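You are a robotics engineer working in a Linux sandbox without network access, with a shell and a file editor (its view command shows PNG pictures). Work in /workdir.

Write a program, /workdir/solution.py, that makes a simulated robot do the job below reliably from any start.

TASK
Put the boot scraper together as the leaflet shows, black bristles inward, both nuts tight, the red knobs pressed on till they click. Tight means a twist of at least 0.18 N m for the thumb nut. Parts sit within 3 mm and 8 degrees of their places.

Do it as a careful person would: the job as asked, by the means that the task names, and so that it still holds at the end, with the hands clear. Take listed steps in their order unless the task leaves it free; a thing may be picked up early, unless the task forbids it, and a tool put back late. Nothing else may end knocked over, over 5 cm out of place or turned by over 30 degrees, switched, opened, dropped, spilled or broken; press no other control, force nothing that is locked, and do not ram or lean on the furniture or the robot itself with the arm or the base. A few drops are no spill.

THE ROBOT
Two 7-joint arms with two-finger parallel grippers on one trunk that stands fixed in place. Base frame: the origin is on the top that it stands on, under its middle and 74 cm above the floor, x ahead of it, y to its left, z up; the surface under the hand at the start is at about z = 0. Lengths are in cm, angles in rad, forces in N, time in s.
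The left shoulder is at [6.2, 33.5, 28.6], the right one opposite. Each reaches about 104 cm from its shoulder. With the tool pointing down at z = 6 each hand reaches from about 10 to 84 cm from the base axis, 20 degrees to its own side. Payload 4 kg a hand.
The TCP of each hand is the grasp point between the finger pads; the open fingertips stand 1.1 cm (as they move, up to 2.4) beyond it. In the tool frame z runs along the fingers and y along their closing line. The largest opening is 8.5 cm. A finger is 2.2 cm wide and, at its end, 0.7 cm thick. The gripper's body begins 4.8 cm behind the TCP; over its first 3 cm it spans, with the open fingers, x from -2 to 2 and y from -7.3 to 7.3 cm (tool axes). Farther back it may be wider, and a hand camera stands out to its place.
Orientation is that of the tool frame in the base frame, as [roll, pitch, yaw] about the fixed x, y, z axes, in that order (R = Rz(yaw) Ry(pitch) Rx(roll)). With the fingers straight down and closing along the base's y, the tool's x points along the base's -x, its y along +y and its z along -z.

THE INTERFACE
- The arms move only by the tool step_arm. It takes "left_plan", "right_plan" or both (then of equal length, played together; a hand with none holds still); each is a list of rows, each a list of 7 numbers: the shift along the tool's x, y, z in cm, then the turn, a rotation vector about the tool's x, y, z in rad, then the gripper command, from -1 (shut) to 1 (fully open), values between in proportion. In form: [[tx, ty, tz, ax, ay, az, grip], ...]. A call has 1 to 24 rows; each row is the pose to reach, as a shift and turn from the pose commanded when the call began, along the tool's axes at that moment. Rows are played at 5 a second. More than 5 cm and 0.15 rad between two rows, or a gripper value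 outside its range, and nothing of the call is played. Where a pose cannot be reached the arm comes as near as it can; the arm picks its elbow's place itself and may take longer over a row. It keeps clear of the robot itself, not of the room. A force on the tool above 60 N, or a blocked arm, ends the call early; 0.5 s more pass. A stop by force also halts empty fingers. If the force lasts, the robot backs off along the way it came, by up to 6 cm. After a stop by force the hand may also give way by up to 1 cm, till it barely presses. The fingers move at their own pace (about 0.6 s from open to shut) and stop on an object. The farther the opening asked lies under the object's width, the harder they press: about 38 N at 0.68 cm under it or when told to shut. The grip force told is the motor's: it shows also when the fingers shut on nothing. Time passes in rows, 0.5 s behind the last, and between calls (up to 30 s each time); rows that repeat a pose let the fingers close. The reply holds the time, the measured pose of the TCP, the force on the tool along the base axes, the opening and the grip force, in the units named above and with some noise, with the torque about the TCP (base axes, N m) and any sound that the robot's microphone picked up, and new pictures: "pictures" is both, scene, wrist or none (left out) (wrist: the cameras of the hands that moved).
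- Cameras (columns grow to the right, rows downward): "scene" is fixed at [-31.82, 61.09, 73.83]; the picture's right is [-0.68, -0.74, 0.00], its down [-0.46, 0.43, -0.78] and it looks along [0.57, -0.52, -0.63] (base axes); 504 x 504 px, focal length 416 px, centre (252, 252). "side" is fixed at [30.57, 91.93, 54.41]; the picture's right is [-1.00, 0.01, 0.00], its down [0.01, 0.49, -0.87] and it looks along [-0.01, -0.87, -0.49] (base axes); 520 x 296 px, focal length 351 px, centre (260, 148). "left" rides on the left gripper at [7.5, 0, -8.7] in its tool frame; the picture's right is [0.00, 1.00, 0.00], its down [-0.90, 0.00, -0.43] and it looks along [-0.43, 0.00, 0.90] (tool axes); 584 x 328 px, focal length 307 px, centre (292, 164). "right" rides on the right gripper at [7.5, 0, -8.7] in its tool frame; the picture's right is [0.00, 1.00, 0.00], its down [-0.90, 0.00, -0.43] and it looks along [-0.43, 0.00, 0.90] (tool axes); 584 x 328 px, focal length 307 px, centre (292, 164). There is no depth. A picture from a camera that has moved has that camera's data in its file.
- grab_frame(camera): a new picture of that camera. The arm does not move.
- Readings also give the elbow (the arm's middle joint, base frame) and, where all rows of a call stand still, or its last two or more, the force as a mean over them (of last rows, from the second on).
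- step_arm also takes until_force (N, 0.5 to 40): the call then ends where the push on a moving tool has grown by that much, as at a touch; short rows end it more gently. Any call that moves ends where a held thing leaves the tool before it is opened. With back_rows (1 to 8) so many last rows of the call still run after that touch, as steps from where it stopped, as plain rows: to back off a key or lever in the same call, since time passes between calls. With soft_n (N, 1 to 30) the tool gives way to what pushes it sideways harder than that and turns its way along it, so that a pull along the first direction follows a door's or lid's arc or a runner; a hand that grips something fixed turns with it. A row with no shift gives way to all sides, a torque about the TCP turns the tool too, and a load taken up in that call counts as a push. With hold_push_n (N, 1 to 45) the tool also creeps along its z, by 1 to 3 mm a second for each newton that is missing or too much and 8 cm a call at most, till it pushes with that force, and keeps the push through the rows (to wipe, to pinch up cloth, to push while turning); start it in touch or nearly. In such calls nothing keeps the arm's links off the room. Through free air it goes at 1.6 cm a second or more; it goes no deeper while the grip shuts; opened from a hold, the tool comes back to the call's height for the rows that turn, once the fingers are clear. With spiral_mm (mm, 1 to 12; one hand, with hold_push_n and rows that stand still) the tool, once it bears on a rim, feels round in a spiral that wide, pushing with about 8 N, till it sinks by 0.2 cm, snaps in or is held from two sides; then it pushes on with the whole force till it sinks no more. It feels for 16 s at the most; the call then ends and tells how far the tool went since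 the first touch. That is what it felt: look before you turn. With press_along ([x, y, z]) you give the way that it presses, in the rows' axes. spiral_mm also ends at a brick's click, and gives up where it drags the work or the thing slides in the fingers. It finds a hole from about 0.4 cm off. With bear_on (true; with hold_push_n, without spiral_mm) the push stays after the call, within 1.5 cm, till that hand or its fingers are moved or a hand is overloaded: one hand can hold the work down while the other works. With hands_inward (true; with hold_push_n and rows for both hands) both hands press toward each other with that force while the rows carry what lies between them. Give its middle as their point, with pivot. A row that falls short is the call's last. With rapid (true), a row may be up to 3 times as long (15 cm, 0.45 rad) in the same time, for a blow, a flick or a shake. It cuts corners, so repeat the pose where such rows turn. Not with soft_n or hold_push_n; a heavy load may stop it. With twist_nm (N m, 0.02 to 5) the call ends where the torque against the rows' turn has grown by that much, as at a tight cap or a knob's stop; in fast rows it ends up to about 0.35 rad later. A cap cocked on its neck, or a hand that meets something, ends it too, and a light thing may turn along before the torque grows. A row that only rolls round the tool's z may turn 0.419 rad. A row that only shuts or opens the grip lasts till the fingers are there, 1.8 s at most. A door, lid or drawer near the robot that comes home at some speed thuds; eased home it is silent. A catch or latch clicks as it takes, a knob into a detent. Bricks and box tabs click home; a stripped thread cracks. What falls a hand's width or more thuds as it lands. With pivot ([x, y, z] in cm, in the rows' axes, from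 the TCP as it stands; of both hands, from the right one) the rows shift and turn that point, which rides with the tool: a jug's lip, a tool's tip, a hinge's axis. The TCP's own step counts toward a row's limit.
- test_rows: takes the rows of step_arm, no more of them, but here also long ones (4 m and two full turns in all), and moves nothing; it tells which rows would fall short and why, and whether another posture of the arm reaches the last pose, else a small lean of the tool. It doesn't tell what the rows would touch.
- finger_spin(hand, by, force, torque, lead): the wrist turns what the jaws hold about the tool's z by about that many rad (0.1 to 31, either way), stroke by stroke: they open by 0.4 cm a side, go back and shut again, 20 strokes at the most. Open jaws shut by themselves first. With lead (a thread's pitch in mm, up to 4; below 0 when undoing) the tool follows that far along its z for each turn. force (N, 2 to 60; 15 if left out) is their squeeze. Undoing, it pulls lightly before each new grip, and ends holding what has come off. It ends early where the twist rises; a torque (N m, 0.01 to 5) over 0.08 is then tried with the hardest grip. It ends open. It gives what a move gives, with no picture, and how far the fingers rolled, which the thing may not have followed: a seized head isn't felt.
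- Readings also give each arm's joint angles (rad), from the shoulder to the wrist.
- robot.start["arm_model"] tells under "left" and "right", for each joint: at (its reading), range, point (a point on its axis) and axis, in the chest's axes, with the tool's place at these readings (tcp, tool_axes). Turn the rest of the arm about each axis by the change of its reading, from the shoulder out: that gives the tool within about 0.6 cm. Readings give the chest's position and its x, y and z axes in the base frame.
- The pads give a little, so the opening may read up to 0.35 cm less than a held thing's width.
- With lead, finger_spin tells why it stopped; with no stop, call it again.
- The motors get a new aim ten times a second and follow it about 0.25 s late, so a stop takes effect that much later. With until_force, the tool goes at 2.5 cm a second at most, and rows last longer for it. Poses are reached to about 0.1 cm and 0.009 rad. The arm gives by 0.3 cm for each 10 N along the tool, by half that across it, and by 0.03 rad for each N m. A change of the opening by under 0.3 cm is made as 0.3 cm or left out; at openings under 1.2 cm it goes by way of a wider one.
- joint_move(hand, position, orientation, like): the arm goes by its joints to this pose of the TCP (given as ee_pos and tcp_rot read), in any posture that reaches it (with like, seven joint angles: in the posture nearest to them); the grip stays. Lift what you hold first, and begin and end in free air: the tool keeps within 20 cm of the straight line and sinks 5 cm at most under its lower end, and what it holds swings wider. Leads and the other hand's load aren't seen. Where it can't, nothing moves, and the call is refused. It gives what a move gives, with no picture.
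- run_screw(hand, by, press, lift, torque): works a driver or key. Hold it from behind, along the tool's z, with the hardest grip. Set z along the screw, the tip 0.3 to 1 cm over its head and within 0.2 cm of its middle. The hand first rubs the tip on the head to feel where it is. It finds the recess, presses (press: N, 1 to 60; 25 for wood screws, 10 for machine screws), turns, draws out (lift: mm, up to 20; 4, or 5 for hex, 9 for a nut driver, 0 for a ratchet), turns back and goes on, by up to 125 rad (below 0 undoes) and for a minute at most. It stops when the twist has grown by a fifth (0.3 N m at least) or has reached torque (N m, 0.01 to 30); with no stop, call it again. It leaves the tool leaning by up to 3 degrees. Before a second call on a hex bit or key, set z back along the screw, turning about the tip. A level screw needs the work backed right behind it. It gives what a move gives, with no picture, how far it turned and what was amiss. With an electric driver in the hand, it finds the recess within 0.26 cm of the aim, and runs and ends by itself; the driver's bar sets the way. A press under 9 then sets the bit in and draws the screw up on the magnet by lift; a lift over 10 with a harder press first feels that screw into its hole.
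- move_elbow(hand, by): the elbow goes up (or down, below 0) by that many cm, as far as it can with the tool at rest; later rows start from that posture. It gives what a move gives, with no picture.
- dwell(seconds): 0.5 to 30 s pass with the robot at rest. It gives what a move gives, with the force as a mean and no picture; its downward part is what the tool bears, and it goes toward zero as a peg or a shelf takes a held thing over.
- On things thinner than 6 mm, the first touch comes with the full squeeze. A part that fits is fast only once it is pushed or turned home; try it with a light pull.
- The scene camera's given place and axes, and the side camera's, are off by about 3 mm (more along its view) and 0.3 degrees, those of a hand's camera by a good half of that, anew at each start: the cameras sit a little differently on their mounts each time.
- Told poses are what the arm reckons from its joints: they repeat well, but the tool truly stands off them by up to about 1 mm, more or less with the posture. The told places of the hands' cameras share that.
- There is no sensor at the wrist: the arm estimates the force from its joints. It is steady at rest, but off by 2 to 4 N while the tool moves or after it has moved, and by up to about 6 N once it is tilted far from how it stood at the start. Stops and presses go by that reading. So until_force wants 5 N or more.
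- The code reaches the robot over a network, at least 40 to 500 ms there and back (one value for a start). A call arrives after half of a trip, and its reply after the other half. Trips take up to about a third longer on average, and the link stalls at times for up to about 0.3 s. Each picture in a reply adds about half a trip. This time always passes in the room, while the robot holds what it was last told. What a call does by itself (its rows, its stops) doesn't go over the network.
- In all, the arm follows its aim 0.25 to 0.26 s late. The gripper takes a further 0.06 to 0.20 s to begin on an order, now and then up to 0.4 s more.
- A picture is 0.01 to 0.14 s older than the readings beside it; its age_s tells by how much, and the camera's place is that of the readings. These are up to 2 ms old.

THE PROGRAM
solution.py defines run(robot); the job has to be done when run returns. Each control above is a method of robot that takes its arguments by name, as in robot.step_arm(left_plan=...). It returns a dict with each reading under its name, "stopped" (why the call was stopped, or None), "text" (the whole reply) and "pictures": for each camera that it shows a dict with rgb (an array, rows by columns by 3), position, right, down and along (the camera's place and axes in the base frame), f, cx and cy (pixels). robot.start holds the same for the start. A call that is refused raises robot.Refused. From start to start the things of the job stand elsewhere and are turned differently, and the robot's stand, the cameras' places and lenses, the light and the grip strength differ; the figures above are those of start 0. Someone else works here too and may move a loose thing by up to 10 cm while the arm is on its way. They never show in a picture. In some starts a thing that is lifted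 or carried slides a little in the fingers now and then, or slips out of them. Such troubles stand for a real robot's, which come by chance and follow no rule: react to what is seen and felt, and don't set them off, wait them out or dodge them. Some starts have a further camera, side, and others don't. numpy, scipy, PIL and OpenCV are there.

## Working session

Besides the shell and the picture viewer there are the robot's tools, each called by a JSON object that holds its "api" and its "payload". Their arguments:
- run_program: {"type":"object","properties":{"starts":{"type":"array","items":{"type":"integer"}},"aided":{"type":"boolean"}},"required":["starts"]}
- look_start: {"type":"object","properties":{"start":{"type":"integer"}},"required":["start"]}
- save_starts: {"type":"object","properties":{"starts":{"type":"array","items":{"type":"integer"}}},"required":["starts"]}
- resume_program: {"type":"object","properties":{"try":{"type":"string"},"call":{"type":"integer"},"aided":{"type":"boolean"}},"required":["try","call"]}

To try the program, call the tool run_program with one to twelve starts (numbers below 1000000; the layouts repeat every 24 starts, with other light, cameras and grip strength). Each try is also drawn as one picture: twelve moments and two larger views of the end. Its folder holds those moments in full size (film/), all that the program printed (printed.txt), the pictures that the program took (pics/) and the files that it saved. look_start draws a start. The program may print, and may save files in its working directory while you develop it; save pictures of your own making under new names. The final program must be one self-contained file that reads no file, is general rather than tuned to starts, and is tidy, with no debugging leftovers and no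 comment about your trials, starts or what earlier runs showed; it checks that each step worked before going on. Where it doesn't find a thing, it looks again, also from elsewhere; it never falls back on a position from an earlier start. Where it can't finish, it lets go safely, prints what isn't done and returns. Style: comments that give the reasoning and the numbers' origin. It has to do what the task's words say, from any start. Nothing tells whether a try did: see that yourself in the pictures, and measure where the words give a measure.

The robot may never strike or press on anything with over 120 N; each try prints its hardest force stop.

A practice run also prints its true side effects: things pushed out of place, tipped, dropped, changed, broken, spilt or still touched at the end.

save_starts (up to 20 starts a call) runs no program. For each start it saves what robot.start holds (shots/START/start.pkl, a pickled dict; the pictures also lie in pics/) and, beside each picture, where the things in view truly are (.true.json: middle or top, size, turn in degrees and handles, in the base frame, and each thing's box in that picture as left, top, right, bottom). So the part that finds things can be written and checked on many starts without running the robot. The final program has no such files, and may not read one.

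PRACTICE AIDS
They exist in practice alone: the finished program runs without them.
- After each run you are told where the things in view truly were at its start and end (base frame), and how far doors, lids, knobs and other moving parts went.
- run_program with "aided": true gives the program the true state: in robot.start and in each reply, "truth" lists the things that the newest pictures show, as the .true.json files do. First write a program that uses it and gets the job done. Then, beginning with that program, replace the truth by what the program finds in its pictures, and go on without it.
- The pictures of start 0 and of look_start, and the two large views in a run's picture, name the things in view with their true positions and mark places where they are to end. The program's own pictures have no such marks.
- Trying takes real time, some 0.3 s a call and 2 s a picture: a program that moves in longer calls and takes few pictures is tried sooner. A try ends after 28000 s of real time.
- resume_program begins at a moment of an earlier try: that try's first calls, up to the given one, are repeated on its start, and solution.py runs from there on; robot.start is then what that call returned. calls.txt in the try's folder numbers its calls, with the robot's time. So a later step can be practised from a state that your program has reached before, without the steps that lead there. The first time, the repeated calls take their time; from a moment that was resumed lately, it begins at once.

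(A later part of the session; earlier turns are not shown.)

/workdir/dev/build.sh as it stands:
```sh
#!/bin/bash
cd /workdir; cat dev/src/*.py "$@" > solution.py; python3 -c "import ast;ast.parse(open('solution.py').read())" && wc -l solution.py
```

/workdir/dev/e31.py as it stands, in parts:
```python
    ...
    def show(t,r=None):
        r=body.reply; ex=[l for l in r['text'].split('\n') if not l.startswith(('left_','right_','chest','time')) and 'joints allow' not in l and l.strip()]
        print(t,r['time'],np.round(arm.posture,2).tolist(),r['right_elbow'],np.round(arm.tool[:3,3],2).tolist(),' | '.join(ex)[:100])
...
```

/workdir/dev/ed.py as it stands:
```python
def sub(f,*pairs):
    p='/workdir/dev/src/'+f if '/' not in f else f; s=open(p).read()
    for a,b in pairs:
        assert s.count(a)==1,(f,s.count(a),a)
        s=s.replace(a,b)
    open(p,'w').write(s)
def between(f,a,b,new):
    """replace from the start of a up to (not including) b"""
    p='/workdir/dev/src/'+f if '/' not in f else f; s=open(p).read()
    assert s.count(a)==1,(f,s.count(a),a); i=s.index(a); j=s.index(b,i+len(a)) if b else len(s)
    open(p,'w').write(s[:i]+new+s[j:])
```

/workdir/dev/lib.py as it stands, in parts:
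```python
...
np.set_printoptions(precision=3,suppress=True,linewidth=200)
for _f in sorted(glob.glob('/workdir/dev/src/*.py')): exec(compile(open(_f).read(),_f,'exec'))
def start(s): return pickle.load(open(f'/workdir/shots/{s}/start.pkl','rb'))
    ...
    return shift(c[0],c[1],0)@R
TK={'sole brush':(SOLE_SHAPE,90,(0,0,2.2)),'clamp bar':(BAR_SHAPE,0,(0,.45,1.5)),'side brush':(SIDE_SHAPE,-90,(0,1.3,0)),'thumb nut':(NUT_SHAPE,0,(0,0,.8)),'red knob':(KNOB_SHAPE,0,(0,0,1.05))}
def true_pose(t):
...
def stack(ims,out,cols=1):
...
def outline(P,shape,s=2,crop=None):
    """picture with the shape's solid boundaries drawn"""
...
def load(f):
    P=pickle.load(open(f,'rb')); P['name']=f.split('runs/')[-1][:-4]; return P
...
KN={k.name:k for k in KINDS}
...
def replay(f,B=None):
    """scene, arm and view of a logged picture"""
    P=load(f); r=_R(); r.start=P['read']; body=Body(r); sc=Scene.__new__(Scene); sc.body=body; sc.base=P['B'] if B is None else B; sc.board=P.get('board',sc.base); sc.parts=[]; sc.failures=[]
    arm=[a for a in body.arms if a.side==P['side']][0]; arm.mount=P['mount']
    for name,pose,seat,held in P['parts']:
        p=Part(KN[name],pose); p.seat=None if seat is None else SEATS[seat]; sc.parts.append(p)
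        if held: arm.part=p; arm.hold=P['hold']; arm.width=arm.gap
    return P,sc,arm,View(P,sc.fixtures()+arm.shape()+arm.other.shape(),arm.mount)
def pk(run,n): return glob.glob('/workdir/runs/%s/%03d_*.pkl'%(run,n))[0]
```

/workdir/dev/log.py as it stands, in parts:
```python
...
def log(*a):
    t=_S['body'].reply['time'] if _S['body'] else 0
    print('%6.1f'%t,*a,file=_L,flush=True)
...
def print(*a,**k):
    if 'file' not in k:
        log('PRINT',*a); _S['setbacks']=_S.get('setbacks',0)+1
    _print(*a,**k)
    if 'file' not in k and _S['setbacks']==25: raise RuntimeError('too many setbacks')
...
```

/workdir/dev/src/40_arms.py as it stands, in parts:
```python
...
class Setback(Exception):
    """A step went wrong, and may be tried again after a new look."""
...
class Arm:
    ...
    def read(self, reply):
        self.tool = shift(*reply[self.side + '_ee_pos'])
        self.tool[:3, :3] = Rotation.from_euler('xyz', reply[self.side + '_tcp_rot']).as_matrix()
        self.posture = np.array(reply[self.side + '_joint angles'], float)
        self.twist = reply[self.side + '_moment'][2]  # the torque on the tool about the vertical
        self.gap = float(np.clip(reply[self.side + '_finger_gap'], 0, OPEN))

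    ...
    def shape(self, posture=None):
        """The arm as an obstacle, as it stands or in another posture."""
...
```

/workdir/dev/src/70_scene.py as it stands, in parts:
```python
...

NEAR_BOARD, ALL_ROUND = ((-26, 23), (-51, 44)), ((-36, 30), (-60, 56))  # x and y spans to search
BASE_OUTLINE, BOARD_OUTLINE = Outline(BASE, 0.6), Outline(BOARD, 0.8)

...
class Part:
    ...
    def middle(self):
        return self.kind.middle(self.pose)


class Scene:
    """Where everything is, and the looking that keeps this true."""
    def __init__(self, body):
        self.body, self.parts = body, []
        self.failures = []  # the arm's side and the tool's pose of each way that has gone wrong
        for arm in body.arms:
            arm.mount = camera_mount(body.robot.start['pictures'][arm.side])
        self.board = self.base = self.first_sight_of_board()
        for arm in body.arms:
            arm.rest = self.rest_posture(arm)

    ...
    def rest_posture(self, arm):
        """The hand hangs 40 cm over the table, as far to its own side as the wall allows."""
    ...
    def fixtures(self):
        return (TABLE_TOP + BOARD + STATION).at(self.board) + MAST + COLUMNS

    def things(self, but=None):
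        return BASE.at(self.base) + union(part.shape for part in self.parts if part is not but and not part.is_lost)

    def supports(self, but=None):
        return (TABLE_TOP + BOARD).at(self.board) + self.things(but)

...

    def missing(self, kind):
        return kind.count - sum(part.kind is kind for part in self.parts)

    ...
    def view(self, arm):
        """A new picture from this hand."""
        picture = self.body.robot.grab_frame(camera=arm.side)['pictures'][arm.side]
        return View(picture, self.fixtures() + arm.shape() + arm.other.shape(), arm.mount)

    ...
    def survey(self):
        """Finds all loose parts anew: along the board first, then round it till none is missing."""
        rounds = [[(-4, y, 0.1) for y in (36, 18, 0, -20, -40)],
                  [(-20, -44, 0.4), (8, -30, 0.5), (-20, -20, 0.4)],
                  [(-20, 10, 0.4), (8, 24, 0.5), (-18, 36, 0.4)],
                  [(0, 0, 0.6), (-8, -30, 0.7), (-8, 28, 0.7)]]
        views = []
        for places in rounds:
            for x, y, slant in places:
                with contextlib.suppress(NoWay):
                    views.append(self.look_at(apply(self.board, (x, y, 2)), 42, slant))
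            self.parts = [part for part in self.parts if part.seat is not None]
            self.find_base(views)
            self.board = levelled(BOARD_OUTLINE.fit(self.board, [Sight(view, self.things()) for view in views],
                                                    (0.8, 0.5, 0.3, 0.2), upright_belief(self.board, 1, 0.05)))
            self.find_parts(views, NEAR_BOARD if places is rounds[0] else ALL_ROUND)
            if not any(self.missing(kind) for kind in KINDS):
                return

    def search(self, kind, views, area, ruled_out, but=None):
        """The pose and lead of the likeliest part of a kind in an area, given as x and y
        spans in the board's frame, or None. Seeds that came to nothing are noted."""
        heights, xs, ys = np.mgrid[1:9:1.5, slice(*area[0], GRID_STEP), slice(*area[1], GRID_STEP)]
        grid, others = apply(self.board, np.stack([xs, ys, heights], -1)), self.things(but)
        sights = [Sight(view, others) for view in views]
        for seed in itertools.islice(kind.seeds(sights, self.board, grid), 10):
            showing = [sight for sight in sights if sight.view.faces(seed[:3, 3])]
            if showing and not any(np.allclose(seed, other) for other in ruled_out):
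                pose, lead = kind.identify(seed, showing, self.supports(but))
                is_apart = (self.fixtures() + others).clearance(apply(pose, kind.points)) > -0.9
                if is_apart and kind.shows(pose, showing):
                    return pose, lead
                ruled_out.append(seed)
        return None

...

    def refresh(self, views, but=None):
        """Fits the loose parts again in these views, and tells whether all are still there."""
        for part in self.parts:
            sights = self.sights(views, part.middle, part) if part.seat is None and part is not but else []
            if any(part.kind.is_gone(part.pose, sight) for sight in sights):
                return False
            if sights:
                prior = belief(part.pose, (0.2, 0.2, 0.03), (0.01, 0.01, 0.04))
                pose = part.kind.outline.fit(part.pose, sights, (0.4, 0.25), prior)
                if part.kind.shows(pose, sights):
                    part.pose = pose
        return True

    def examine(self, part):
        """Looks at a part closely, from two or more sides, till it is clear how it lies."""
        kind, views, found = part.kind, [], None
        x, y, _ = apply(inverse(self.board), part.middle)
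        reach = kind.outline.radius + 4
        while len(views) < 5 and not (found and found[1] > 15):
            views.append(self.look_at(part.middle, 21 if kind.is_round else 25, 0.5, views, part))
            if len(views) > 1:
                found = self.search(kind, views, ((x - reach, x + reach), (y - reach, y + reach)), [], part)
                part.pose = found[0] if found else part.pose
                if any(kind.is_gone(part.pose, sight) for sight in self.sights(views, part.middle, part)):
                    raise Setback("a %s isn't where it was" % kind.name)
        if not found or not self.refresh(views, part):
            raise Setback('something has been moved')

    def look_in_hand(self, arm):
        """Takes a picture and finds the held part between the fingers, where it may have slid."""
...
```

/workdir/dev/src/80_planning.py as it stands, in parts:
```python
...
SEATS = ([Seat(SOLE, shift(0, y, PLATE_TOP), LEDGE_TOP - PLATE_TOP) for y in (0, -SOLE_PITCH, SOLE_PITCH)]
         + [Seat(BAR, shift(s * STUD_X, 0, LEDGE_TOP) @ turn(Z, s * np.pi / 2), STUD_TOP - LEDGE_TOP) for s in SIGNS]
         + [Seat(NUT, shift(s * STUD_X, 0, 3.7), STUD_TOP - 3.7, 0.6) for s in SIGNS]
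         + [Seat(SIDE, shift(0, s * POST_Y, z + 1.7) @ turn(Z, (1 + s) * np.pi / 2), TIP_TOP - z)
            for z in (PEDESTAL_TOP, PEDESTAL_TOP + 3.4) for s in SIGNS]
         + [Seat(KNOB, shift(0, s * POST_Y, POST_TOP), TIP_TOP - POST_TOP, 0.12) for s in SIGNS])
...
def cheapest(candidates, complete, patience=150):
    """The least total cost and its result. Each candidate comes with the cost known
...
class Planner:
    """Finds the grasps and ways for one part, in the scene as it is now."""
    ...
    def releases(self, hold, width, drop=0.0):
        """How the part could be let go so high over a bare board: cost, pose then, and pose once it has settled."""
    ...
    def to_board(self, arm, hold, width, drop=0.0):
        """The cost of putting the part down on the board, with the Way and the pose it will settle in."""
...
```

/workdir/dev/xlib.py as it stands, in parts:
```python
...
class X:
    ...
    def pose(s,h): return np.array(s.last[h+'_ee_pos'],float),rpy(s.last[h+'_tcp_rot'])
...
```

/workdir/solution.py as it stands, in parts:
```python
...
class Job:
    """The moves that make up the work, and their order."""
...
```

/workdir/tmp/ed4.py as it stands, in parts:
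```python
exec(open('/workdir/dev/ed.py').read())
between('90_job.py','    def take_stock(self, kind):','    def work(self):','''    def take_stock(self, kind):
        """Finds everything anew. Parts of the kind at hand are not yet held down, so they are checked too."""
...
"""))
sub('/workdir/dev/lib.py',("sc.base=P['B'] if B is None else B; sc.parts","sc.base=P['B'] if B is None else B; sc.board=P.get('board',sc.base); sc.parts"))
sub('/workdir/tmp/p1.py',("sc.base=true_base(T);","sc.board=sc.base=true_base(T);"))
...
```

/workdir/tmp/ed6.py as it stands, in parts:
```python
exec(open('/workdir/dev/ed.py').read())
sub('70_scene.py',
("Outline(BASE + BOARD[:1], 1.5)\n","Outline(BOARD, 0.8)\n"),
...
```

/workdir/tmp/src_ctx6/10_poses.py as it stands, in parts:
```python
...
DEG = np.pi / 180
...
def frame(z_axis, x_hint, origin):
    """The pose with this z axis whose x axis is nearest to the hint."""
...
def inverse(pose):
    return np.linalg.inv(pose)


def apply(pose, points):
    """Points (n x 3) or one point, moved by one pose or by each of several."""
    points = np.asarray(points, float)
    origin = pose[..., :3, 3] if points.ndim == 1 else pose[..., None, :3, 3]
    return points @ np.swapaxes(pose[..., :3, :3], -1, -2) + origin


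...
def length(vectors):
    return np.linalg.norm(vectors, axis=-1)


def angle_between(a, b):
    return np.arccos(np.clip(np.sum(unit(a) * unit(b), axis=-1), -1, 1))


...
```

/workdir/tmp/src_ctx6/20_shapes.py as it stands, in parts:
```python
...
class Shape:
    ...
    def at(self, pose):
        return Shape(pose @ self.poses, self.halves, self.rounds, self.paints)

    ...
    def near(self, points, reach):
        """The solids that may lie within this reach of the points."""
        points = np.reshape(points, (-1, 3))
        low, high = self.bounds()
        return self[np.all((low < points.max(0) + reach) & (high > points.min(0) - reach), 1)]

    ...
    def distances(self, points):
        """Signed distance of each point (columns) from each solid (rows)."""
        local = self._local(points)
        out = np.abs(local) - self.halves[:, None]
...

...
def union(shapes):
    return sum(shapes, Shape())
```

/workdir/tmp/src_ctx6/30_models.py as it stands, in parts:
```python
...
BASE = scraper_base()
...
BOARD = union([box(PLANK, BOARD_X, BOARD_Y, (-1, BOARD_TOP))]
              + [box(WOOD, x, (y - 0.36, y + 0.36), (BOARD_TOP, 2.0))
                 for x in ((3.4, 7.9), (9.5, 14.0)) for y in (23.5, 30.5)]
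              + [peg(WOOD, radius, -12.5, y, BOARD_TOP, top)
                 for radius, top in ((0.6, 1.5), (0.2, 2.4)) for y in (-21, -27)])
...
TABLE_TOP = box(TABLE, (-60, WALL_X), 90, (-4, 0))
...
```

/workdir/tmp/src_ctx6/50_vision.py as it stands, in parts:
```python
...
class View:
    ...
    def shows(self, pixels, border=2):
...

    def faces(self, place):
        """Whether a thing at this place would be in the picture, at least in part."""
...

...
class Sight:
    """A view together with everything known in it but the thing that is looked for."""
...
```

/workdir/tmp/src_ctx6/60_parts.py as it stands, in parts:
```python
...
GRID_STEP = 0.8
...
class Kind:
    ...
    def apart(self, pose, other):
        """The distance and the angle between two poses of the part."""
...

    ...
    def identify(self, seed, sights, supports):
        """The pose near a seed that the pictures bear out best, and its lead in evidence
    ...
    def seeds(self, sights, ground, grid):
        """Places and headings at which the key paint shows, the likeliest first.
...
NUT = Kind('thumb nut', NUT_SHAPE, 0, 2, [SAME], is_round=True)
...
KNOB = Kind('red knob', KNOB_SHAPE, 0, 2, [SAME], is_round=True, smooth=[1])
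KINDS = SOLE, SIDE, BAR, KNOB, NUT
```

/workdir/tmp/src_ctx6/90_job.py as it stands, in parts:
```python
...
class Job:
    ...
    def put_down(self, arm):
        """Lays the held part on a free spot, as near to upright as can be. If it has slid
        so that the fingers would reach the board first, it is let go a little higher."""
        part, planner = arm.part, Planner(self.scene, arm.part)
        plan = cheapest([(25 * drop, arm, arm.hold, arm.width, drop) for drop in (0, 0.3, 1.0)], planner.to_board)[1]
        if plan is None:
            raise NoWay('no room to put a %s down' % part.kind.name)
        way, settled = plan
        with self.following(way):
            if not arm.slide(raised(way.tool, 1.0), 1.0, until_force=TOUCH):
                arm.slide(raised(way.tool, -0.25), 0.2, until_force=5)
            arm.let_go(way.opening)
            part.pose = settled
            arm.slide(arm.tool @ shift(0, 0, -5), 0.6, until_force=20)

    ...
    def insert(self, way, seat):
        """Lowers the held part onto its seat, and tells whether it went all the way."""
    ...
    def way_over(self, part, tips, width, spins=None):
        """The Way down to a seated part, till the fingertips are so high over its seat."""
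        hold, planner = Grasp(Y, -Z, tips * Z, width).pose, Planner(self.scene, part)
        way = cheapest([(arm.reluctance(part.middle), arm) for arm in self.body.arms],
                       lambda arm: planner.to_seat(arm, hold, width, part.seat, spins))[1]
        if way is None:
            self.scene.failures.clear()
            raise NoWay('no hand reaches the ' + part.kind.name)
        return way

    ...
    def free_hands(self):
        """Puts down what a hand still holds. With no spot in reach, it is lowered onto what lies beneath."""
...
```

View /workdir/tmp/a.png

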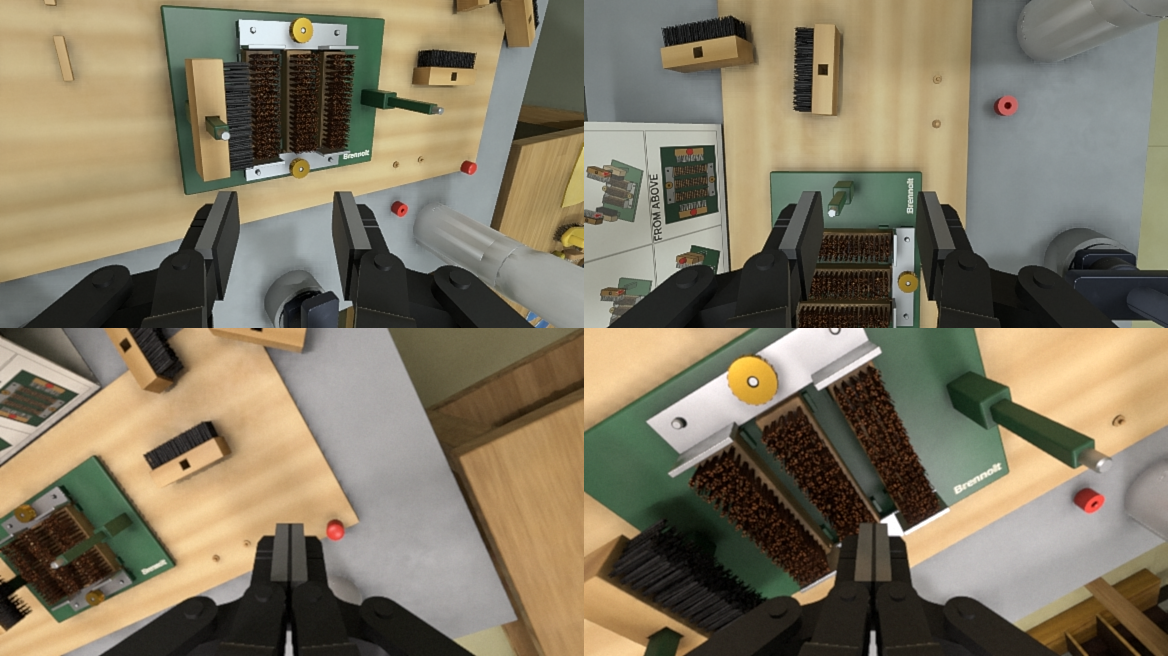

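```bash
cd /workdir && export OMP_NUM_THREADS=1 && cat > tmp/t13.py <<'EOF'
import sys; sys.path.insert(0,'/workdir/dev')
from lib import *
P,sc,arm,v=replay(pk('023_start103',154))
for a in sc.body.arms: a.rest=sc.rest_posture(a)
arm.first_hold=P['first']; arm.width=2.55
print([ (t['centre'],t['tilt']) for t in P['truth'] if t['name']=='red knob'],arm.tool[:3,3])
try: sc.view=lambda a:v; sc.look_in_hand(arm)
except Setback as e: print(e)
print('est',arm.part.middle,angle_between(arm.part.pose[:3,2],Z)/DEG,'hold',arm.hold[:3,3],arm.hold[:3,2], 'first',P['first'][:3,3])
pl=Planner(sc,arm.part)
for d in (0,.3,1,2): print(d,len(pl.releases(arm.hold,arm.width,d)),pl.to_board(arm,arm.hold,arm.width,d)[0])
# share of buried points over all loose parts that the runs believed in
out=[]
for d in sorted(glob.glob('/workdir/runs/02[23]_start*')):
    seen=set()
    for f in sorted(glob.glob(d+'/*_examine.pkl'))[::2]:
        P=load(f); parts=[(KN[n],p,s,h) for n,p,s,h in P['parts']]
        for i,(k,p,s,h) in enumerate(parts):
            key=p.round(1).tobytes()
            if s is not None or h or key in seen: continue
            seen.add(key)
            oth=(TABLE_TOP+BOARD).at(P['board'])+BASE.at(P['B'])+union(kk.shape.at(pp) for j,(kk,pp,_,_) in enumerate(parts) if j!=i)
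            c=apply(p,k.points); dist=oth.near(c,1).distances(c).min(0,initial=3)
            T=[length(k.middle(p)-t['centre']) for t in P['truth'] if t['name']==k.name]
            out.append((np.mean(dist<-0.2),dist.min(),k.name,P['name'],apply(inverse(P['B']),k.middle(p)).round(1),min(T+[99])))
out.sort(key=lambda e:-e[0]); print(len(out))
for e in out[:26]: print('%.2f %.2f %s %s %s %.1f'%e)
EOF
python3 tmp/t13.py
```

```text
[([34.0, -31.3, 23.4], 1), ([34.0, -6.8, 15.4], 0)] [ 34.14 -31.28  20.55]
a red knob has slid in the fingers
est [ 34.724 -31.561  21.324] 18.743434077487844 hold [ 0.356 -0.092  0.102] [-0.298  0.023 -0.954] first [-0.015  0.     2.91 ]
0 0 inf
0.3 0 inf
1 0 inf
2 2 7.58022036246031
1292
0.56 -0.69 side brush 023_start110/128_examine [-0.9 -3.5  2.6] 16.0
0.53 -0.70 side brush 023_start110/091_examine [-1.3 -3.5  2.6] 16.0
0.52 -0.68 side brush 023_start110/104_examine [-0.9 -3.6  2.6] 16.0
0.45 -0.60 side brush 023_start110/115_examine [-1.3 -3.8  2.5] 16.3
0.44 -0.84 side brush 023_start110/145_examine [ 1.4 -3.5  2.6] 15.9
0.42 -0.63 side brush 023_start110/139_examine [-1.3 -3.5  2.4] 16.0
0.15 -0.31 red knob 022_start19/086_examine [ -9.  -38.5   2. ] 0.3
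0.15 -0.35 red knob 022_start19/094_examine [ -9.1 -38.5   1.9] 0.4
0.15 -0.35 red knob 022_start19/102_examine [ -9.  -38.5   1.9] 0.4
0.15 -0.35 red knob 022_start19/118_examine [ -9.  -38.4   1.9] 0.4
0.15 -0.23 thumb nut 023_start96/089_examine [-22.2 -37.8   0.6] 0.2
0.14 -0.26 side brush 023_start105/006_examine [  6.7 -25.8   2.6] 0.4
0.14 -0.31 side brush 023_start105/006_examine [ -3.8 -23.6   2.6] 0.4
0.14 -0.52 side brush 023_start105/006_examine [ -3.9 -37.7   2.5] 0.4
0.14 -0.27 side brush 023_start105/057_examine [  6.7 -25.9   2.6] 0.4
0.14 -0.29 side brush 023_start105/057_examine [ -3.6 -23.7   2.6] 0.4
0.14 -0.34 side brush 023_start105/057_examine [ -3.7 -37.8   2.6] 0.4
0.14 -0.34 side brush 023_start105/068_examine [ -3.7 -37.8   2.6] 0.4
0.14 -0.29 side brush 023_start114/080_examine [  7.7 -23.6   2.6] 0.3
0.14 -0.22 side brush 023_start114/080_examine [ -1.  -31.3   2.7] 0.3
0.14 -0.27 side brush 023_start114/083_examine [  7.8 -23.7   2.6] 0.4
0.14 -0.51 side brush 023_start98/006_examine [  4.3 -37.1   2.4] 0.5
0.14 -0.30 side brush 023_start98/057_examine [ -3.8 -23.6   2.6] 0.4
0.14 -0.29 side brush 023_start98/057_examine [  7.9 -23.7   2.6] 0.4
0.14 -0.33 side brush 023_start98/057_examine [  4.2 -37.2   2.5] 0.4
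0.14 -0.51 side brush 023_start98/057_examine [ 14.7 -28.6   2.5] 0.5
```

```bash
cd /workdir && export OMP_NUM_THREADS=1 && cat > tmp/e1.py <<'EOF'
exec(open('/workdir/dev/ed.py').read())
sub('70_scene.py',
('''NEAR_BOARD, ALL_ROUND = ((-26, 23), (-51, 44)), ((-36, 30), (-60, 56))  # x and y spans to search
''','''# Where parts are looked for, as x, y and z spans in the board's frame.
NEAR_BOARD = (-26, 23), (-51, 44), (1, 9)
ALL_ROUND = (-36, 30), (-60, 56), (1, 9)
ON_SCRAPER = (-14, 14), (-19, 19), (9, 18)
'''),
('''        self.failures = []  # the arm's side and the tool's pose of each way that has gone wrong
''','''        self.failures = []  # the arm's side and the tool's pose of each way that has gone wrong
        self.phantoms = []  # parts that were seen from afar, but didn't show from close by
'''),
('''    def missing(self, kind):
''','''    def forget_failures(self):
        """With nothing else left to try, what has gone wrong gets another chance."""
        self.failures, self.phantoms = [], []

    def missing(self, kind):
'''),
('''            self.find_parts(views, NEAR_BOARD if places is rounds[0] else ALL_ROUND)
''','''            for block in [NEAR_BOARD] if places is rounds[0] else [ALL_ROUND, ON_SCRAPER]:
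                self.find_parts(views, block)
'''),
('''        x, y, _ = apply(inverse(self.board), part.middle)
        reach = kind.outline.radius + 4
''','''        x, y, z = apply(inverse(self.board), part.middle)
        reach = kind.outline.radius + 4
        block = (x - reach, x + reach), (y - reach, y + reach), (max(1, z - 6), max(9, z + 4))
'''),
('''                found = self.search(kind, views, ((x - reach, x + reach), (y - reach, y + reach)), [], part)
''','''                found = self.search(kind, views, block, [], part)
'''),
('''        if not found or not self.refresh(views, part):
            raise Setback('something has been moved')
''','''        if not found:
            self.phantoms.append(part)
            raise Setback("a %s doesn't show from close by" % kind.name)
        if not self.refresh(views, part):
            raise Setback('something has been moved')
'''))
between('70_scene.py','    def search(self, kind','    def refresh(self','''    def search(self, kind, views, block, ruled_out, but=None):
        """The pose and lead of the likeliest part of a kind in a block of space, or None.
        Seeds that came to nothing are noted."""
        heights, xs, ys = np.mgrid[slice(*block[2], 1.5), slice(*block[0], GRID_STEP), slice(*block[1], GRID_STEP)]
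        grid, others = apply(self.board, np.stack([xs, ys, heights], -1)), self.things(but)
        sights = [Sight(view, others) for view in views]
        for seed in itertools.islice(kind.seeds(sights, self.board, grid), 10):
            showing = [sight for sight in sights if sight.view.faces(seed[:3, 3])]
            if showing and not any(np.allclose(seed, other) for other in ruled_out):
                pose, lead = kind.identify(seed, showing, self.supports(but))
                # A true pose sinks into other things with one face at most, and only by its error.
                gaps = (self.fixtures() + others).distances(apply(pose, kind.points)).min(0)
                if gaps.min() > -0.9 and np.mean(gaps < -0.2) < 0.3 and kind.shows(pose, showing):
                    if not any(old.kind is kind and kind.apart(pose, old.pose)[0] < 3 for old in self.phantoms):
                        return pose, lead
                ruled_out.append(seed)
        return None

    def find_parts(self, views, block):
        """Adds the missing parts that these views show."""
        for kind in KINDS:
            ruled_out = []
            while self.missing(kind) and (found := self.search(kind, views, block, ruled_out)):
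                self.parts.append(Part(kind, found[0]))

''')
sub('90_job.py',('''            self.scene.failures.clear()
''','''            self.scene.forget_failures()
'''),('''        scene.failures.clear()
''','''        scene.forget_failures()
'''),
('''        plan = cheapest([(25 * drop, arm, arm.hold, arm.width, drop) for drop in (0, 0.3, 1.0)], planner.to_board)[1]
''','''        drops = (0, 0.3, 1.0, 2.5, 5.0)
        plan = cheapest([(25 * drop, arm, arm.hold, arm.width, drop) for drop in drops], planner.to_board)[1]
'''),('it is let go a little higher.','it is let go that much higher.'))
sub('/workdir/dev/lib.py',('sc.failures=[]','sc.failures=[]; sc.phantoms=[]'))
EOF
python3 tmp/e1.py; cat > tmp/t14.py <<'EOF'
import sys,time; sys.path.insert(0,'/workdir/dev')
from lib import *
def test(run,ns,blocks):
    R=[replay(pk(run,n)) for n in ns]; sc=R[0][1]; views=[r[3] for r in R]
    sc.parts=[p for p in sc.parts if p.seat]
    for b in blocks:
        t0=time.time(); n0=len(sc.parts); sc.find_parts(views,b)
        print(run,b,[(p.kind.name,apply(inverse(sc.base),p.middle).round(1).tolist(),round(angle_between(p.pose[:3,2],Z)/DEG)) for p in sc.parts[n0:]],[sc.missing(k) for k in KINDS],'%.1f'%(time.time()-t0))
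    print([(apply(inverse(sc.base),t['centre']).round(1).tolist(),t['tilt']) for t in R[-1][0]['truth'] if t['name']=='red knob'])
test('023_start110',range(84,89),[NEAR_BOARD,ON_SCRAPER])
test('023_start103',range(155,163),[ALL_ROUND,ON_SCRAPER])
EOF
python3 tmp/t14.py; grep -n " 1549.7 s\| 1542.0 s" runs/023_start103/calls.txt;  grep -n "^[0-9]* 1549.7\|^[0-9]* 1542.0" runs/023_start103/calls.txt
```

```text
023_start110 ((-26, 23), (-51, 44), (1, 9)) [('side brush', [3.5, -27.7, 2.8], 176), ('side brush', [17.8, -31.2, 2.6], 168), ('red knob', [-21.9, -23.4, 1.1], 177), ('red knob', [-16.1, -40.5, 2.3], 2)] [0, 1, 0, 0, 0] 44.0
023_start110 ((-14, 14), (-19, 19), (9, 18)) [] [0, 1, 0, 0, 0] 3.3
[([-16.0, -40.4, 2.3], 0), ([-21.8, -23.3, 1.1], 180)]
023_start103 ((-36, 30), (-60, 56), (1, 9)) [] [0, 0, 0, 1, 0] 2.2
023_start103 ((-14, 14), (-19, 19), (9, 18)) [('red knob', [0.6, -9.7, 14.9], 179)] [0, 0, 0, 0, 0] 1.0
[([0.7, -9.6, 15.0], 179), ([0.1, 12.2, 15.4], 0)]
875:875 1542.0 s joint_move
880:880 1549.7 s step_arm
875:875 1542.0 s joint_move
880:880 1549.7 s step_arm
```

```bash
cd /workdir && export OMP_NUM_THREADS=1 && cat > dev/mkres.py <<'EOF'
"""mkres.py RUN VIEW: writes tmp/x_res.py, which starts the job from the state logged with that view"""
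import sys; sys.path.insert(0,'/workdir/dev')
from lib import *
run,n=sys.argv[1],int(sys.argv[2]); P=load(pk(run,n)); M={}
for f in sorted(glob.glob('/workdir/runs/%s/[0-9]*.pkl'%run)):
    Q=load(f); M[Q['side']]=Q['mount'].tolist()
    if len(M)==2: break
L=lambda a:None if a is None else np.asarray(a).tolist()
S=dict(B=L(P['B']),board=L(P['board']),M=M,parts=[(a,L(p),s,h) for a,p,s,h in P['parts']],hold=L(P['hold']),first=L(P['first']),side=P['side'])
open('/workdir/tmp/x_res.py','w').write('''
_ST=%r
def _init(self,body):
    self.body,self.parts,self.failures,self.phantoms=body,[],[],[]
    self.base,self.board=np.array(_ST['B']),np.array(_ST['board']); _S['body']=body
    for arm in body.arms: arm.mount=np.array(_ST['M'][arm.side]); arm.rest=self.rest_posture(arm); arm.opening=arm.gap
    for name,pose,seat,held in _ST['parts']:
        p=Part([k for k in KINDS if k.name==name][0],np.array(pose)); self.parts.append(p)
        if seat is not None: p.seat=SEATS[seat]; p.is_home=p.kind in (NUT,KNOB)
        if held:
            arm=[a for a in body.arms if a.side==_ST['side']][0]; arm.part=p; arm.hold=np.array(_ST['hold']); arm.first_hold=np.array(_ST['first']); arm.width=arm.gap; arm.opening=0
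            try: self.look_in_hand(arm)
            except Setback as e: print(e)
            Job(self).free_hands()
Scene.__init__=_init
'''%S)
EOF
python3 dev/mkres.py 023_start103 155 && dev/build.sh dev/log.py tmp/x_res.py
```

```text
2375 solution.py
```

{"api": "resume_program", "payload": {"try": "023_start103", "call": 880, "aided": true}}

```text
start 103: the program ran to its end; ended at 1723 s after 96 calls; force stops 0; side effects: none; picture: runs/024_start103/film.png
truly, at the start (base frame, cm): sole brush middle [15.6, -19.6, 3.1], turned 167.0 degrees; sole brush middle [29.4, 6.1, 3.4], turned 88.0 degrees; sole brush middle [27.4, 0.2, 3.4], turned 86.0 degrees; clamp bar middle [40.0, 8.0, 3.5], turned -90.0 degrees; clamp bar middle [45.5, 8.0, 3.5], turned 90.0 degrees; side brush middle [39.1, -41.3, 2.9], turned 72.0 degrees; side brush middle [33.9, -58.0, 2.9], turned -13.0 degrees; side brush middle [48.4, -52.3, 2.9], turned -177.0 degrees; side brush middle [41.7, -56.5, 2.9], turned 180.0 degrees; thumb nut middle [14.8, -35.7, 0.8], turned -124.0 degrees; red knob middle [23.6, -58.3, 2.3], turned 159.0 degrees; thumb nut middle [18.1, -61.7, 2.0], turned -141.0 degrees; red knob middle [13.0, -60.4, 1.1], turned 130.0 degrees; boot scraper leaflet middle [61.3, -19.0, 13.3], turned -90.0 degrees; boot scraper base middle [34.0, -19.0, 8.3], turned -90.0 degrees; boot scraper board middle [34.0, -19.0, 1.0], turned -90.0 degrees
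truly, at the end (base frame, cm): sole brush middle [34.1, -14.0, 4.6], turned 90.0 degrees; sole brush middle [34.1, -24.0, 4.6], turned 90.0 degrees; sole brush middle [34.1, -19.0, 4.6], turned 90.0 degrees; clamp bar middle [42.0, -19.1, 4.9], turned 90.0 degrees; clamp bar middle [26.1, -19.0, 4.9], turned -90.0 degrees; side brush middle [34.1, -30.0, 9.1], turned 90.0 degrees; side brush middle [34.1, -8.1, 9.1], turned -90.0 degrees; side brush middle [34.0, -8.2, 12.5], turned -90.0 degrees; side brush middle [34.1, -29.9, 12.5], turned 90.0 degrees; thumb nut middle [42.4, -19.0, 4.5], turned 176.0 degrees; red knob middle [34.0, -31.2, 15.4], turned -60.0 degrees; thumb nut middle [25.6, -19.0, 4.5], turned -29.0 degrees; red knob middle [34.0, -6.8, 15.4], turned -174.0 degrees
The boot scraper is put together.
sim 1723 real 2315
```

```bash
cd /workdir && export OMP_NUM_THREADS=1
python3 dev/mkres.py 023_start103 154 && dev/build.sh dev/log.py tmp/x_res.py; grep -B14 "PRINT Setback: no clear way" runs/023_start96/log.txt | cut -c1-150 | grep -v "view" | tail -12
```

```text
2375 solution.py
 177.1       joint r 0 {'dq': 0.09} [14.4  23.6   9.91] F [-0.6  0.4  0.6] Mz -0.1 gap 4.99 el [ 18. -10.  62.] 
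 179.7       step_ r 2 {'until_force': 12} [14.23 26.47  6.48] F [-0.5  1.4 -0.8] Mz -0.16 gap 4.99 el [18. -6. 59.] 
 181.2       step_ r 5 {'until_force': 12} [14.17 27.96  4.49] F [ 0.  -1.4  0.2] Mz 0.0 gap 4.99 el [18. -4. 57.] 
 183.1       step_ r 2 {} [14.24 27.99  4.5 ] F [-0.3 -1.7  0.6] Mz -0.08 gap 4.39 el [18. -4. 57.] 
 184.0       step_ r 2 {'until_force': 15} [14.21 27.86  5.51] F [-1.1  0.  -1.9] Mz -0.22 gap 4.39 el [18. -5. 58.] 
 187.4       step_ r 9 {'until_force': 15} [14.47 23.94 11.15] F [ 1.   0.4 -2.7] Mz -0.27 gap 4.39 el [ 17. -11.  63.] 
 187.4    in hand moved [ 0.16 -0.02  0.06] [ 0.45  2.6  -0.02] err [-0.07  0.03 -0.  ] tilt 93/92
 187.4 put_down 
 189.3       step_ r 1 {'until_force': 15} [14.9  23.92 12.11] F [-0.2  0.4 -1.9] Mz -0.11 gap 4.39 el [ 17. -11.  63.] 
 189.3    put_down SETBACK no clear way for the right arm
 189.3    move SETBACK no clear way for the right arm
 189.3 PRINT Setback: no clear way for the right arm.
```

{"api": "resume_program", "payload": {"try": "023_start103", "call": 875, "aided": true}}

```text
start 103: the program ran to its end; ended at 1626 s after 54 calls; force stops 0; side effects: none; picture: runs/025_start103/film.png
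truly, at the start (base frame, cm): sole brush middle [15.6, -19.6, 3.1], turned 167.0 degrees; sole brush middle [29.4, 6.1, 3.4], turned 88.0 degrees; sole brush middle [27.4, 0.2, 3.4], turned 86.0 degrees; clamp bar middle [40.0, 8.0, 3.5], turned -90.0 degrees; clamp bar middle [45.5, 8.0, 3.5], turned 90.0 degrees; side brush middle [39.1, -41.3, 2.9], turned 72.0 degrees; side brush middle [33.9, -58.0, 2.9], turned -13.0 degrees; side brush middle [48.4, -52.3, 2.9], turned -177.0 degrees; side brush middle [41.7, -56.5, 2.9], turned 180.0 degrees; thumb nut middle [14.8, -35.7, 0.8], turned -124.0 degrees; red knob middle [23.6, -58.3, 2.3], turned 159.0 degrees; thumb nut middle [18.1, -61.7, 2.0], turned -141.0 degrees; red knob middle [13.0, -60.4, 1.1], turned 130.0 degrees; boot scraper leaflet middle [61.3, -19.0, 13.3], turned -90.0 degrees; boot scraper base middle [34.0, -19.0, 8.3], turned -90.0 degrees; boot scraper board middle [34.0, -19.0, 1.0], turned -90.0 degrees
truly, at the end (base frame, cm): sole brush middle [34.1, -14.0, 4.6], turned 90.0 degrees; sole brush middle [34.1, -24.0, 4.6], turned 90.0 degrees; sole brush middle [34.1, -19.0, 4.6], turned 90.0 degrees; clamp bar middle [42.0, -19.1, 4.9], turned 90.0 degrees; clamp bar middle [26.1, -19.0, 4.9], turned -90.0 degrees; side brush middle [34.1, -30.0, 9.1], turned 90.0 degrees; side brush middle [34.1, -8.1, 9.1], turned -90.0 degrees; side brush middle [34.0, -8.2, 12.5], turned -90.0 degrees; side brush middle [34.1, -29.9, 12.5], turned 90.0 degrees; thumb nut middle [42.4, -19.0, 4.5], turned 176.0 degrees; red knob middle [34.0, -31.2, 15.4], turned -64.0 degrees; thumb nut middle [25.6, -19.0, 4.5], turned -29.0 degrees; red knob middle [34.0, -6.8, 15.4], turned -174.0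 degrees
a red knob has slid in the fingers
The boot scraper is put together.
sim 1626 real 2044
```

```bash
cd /workdir && dev/build.sh dev/log.py
```

```text
2360 solution.py
```

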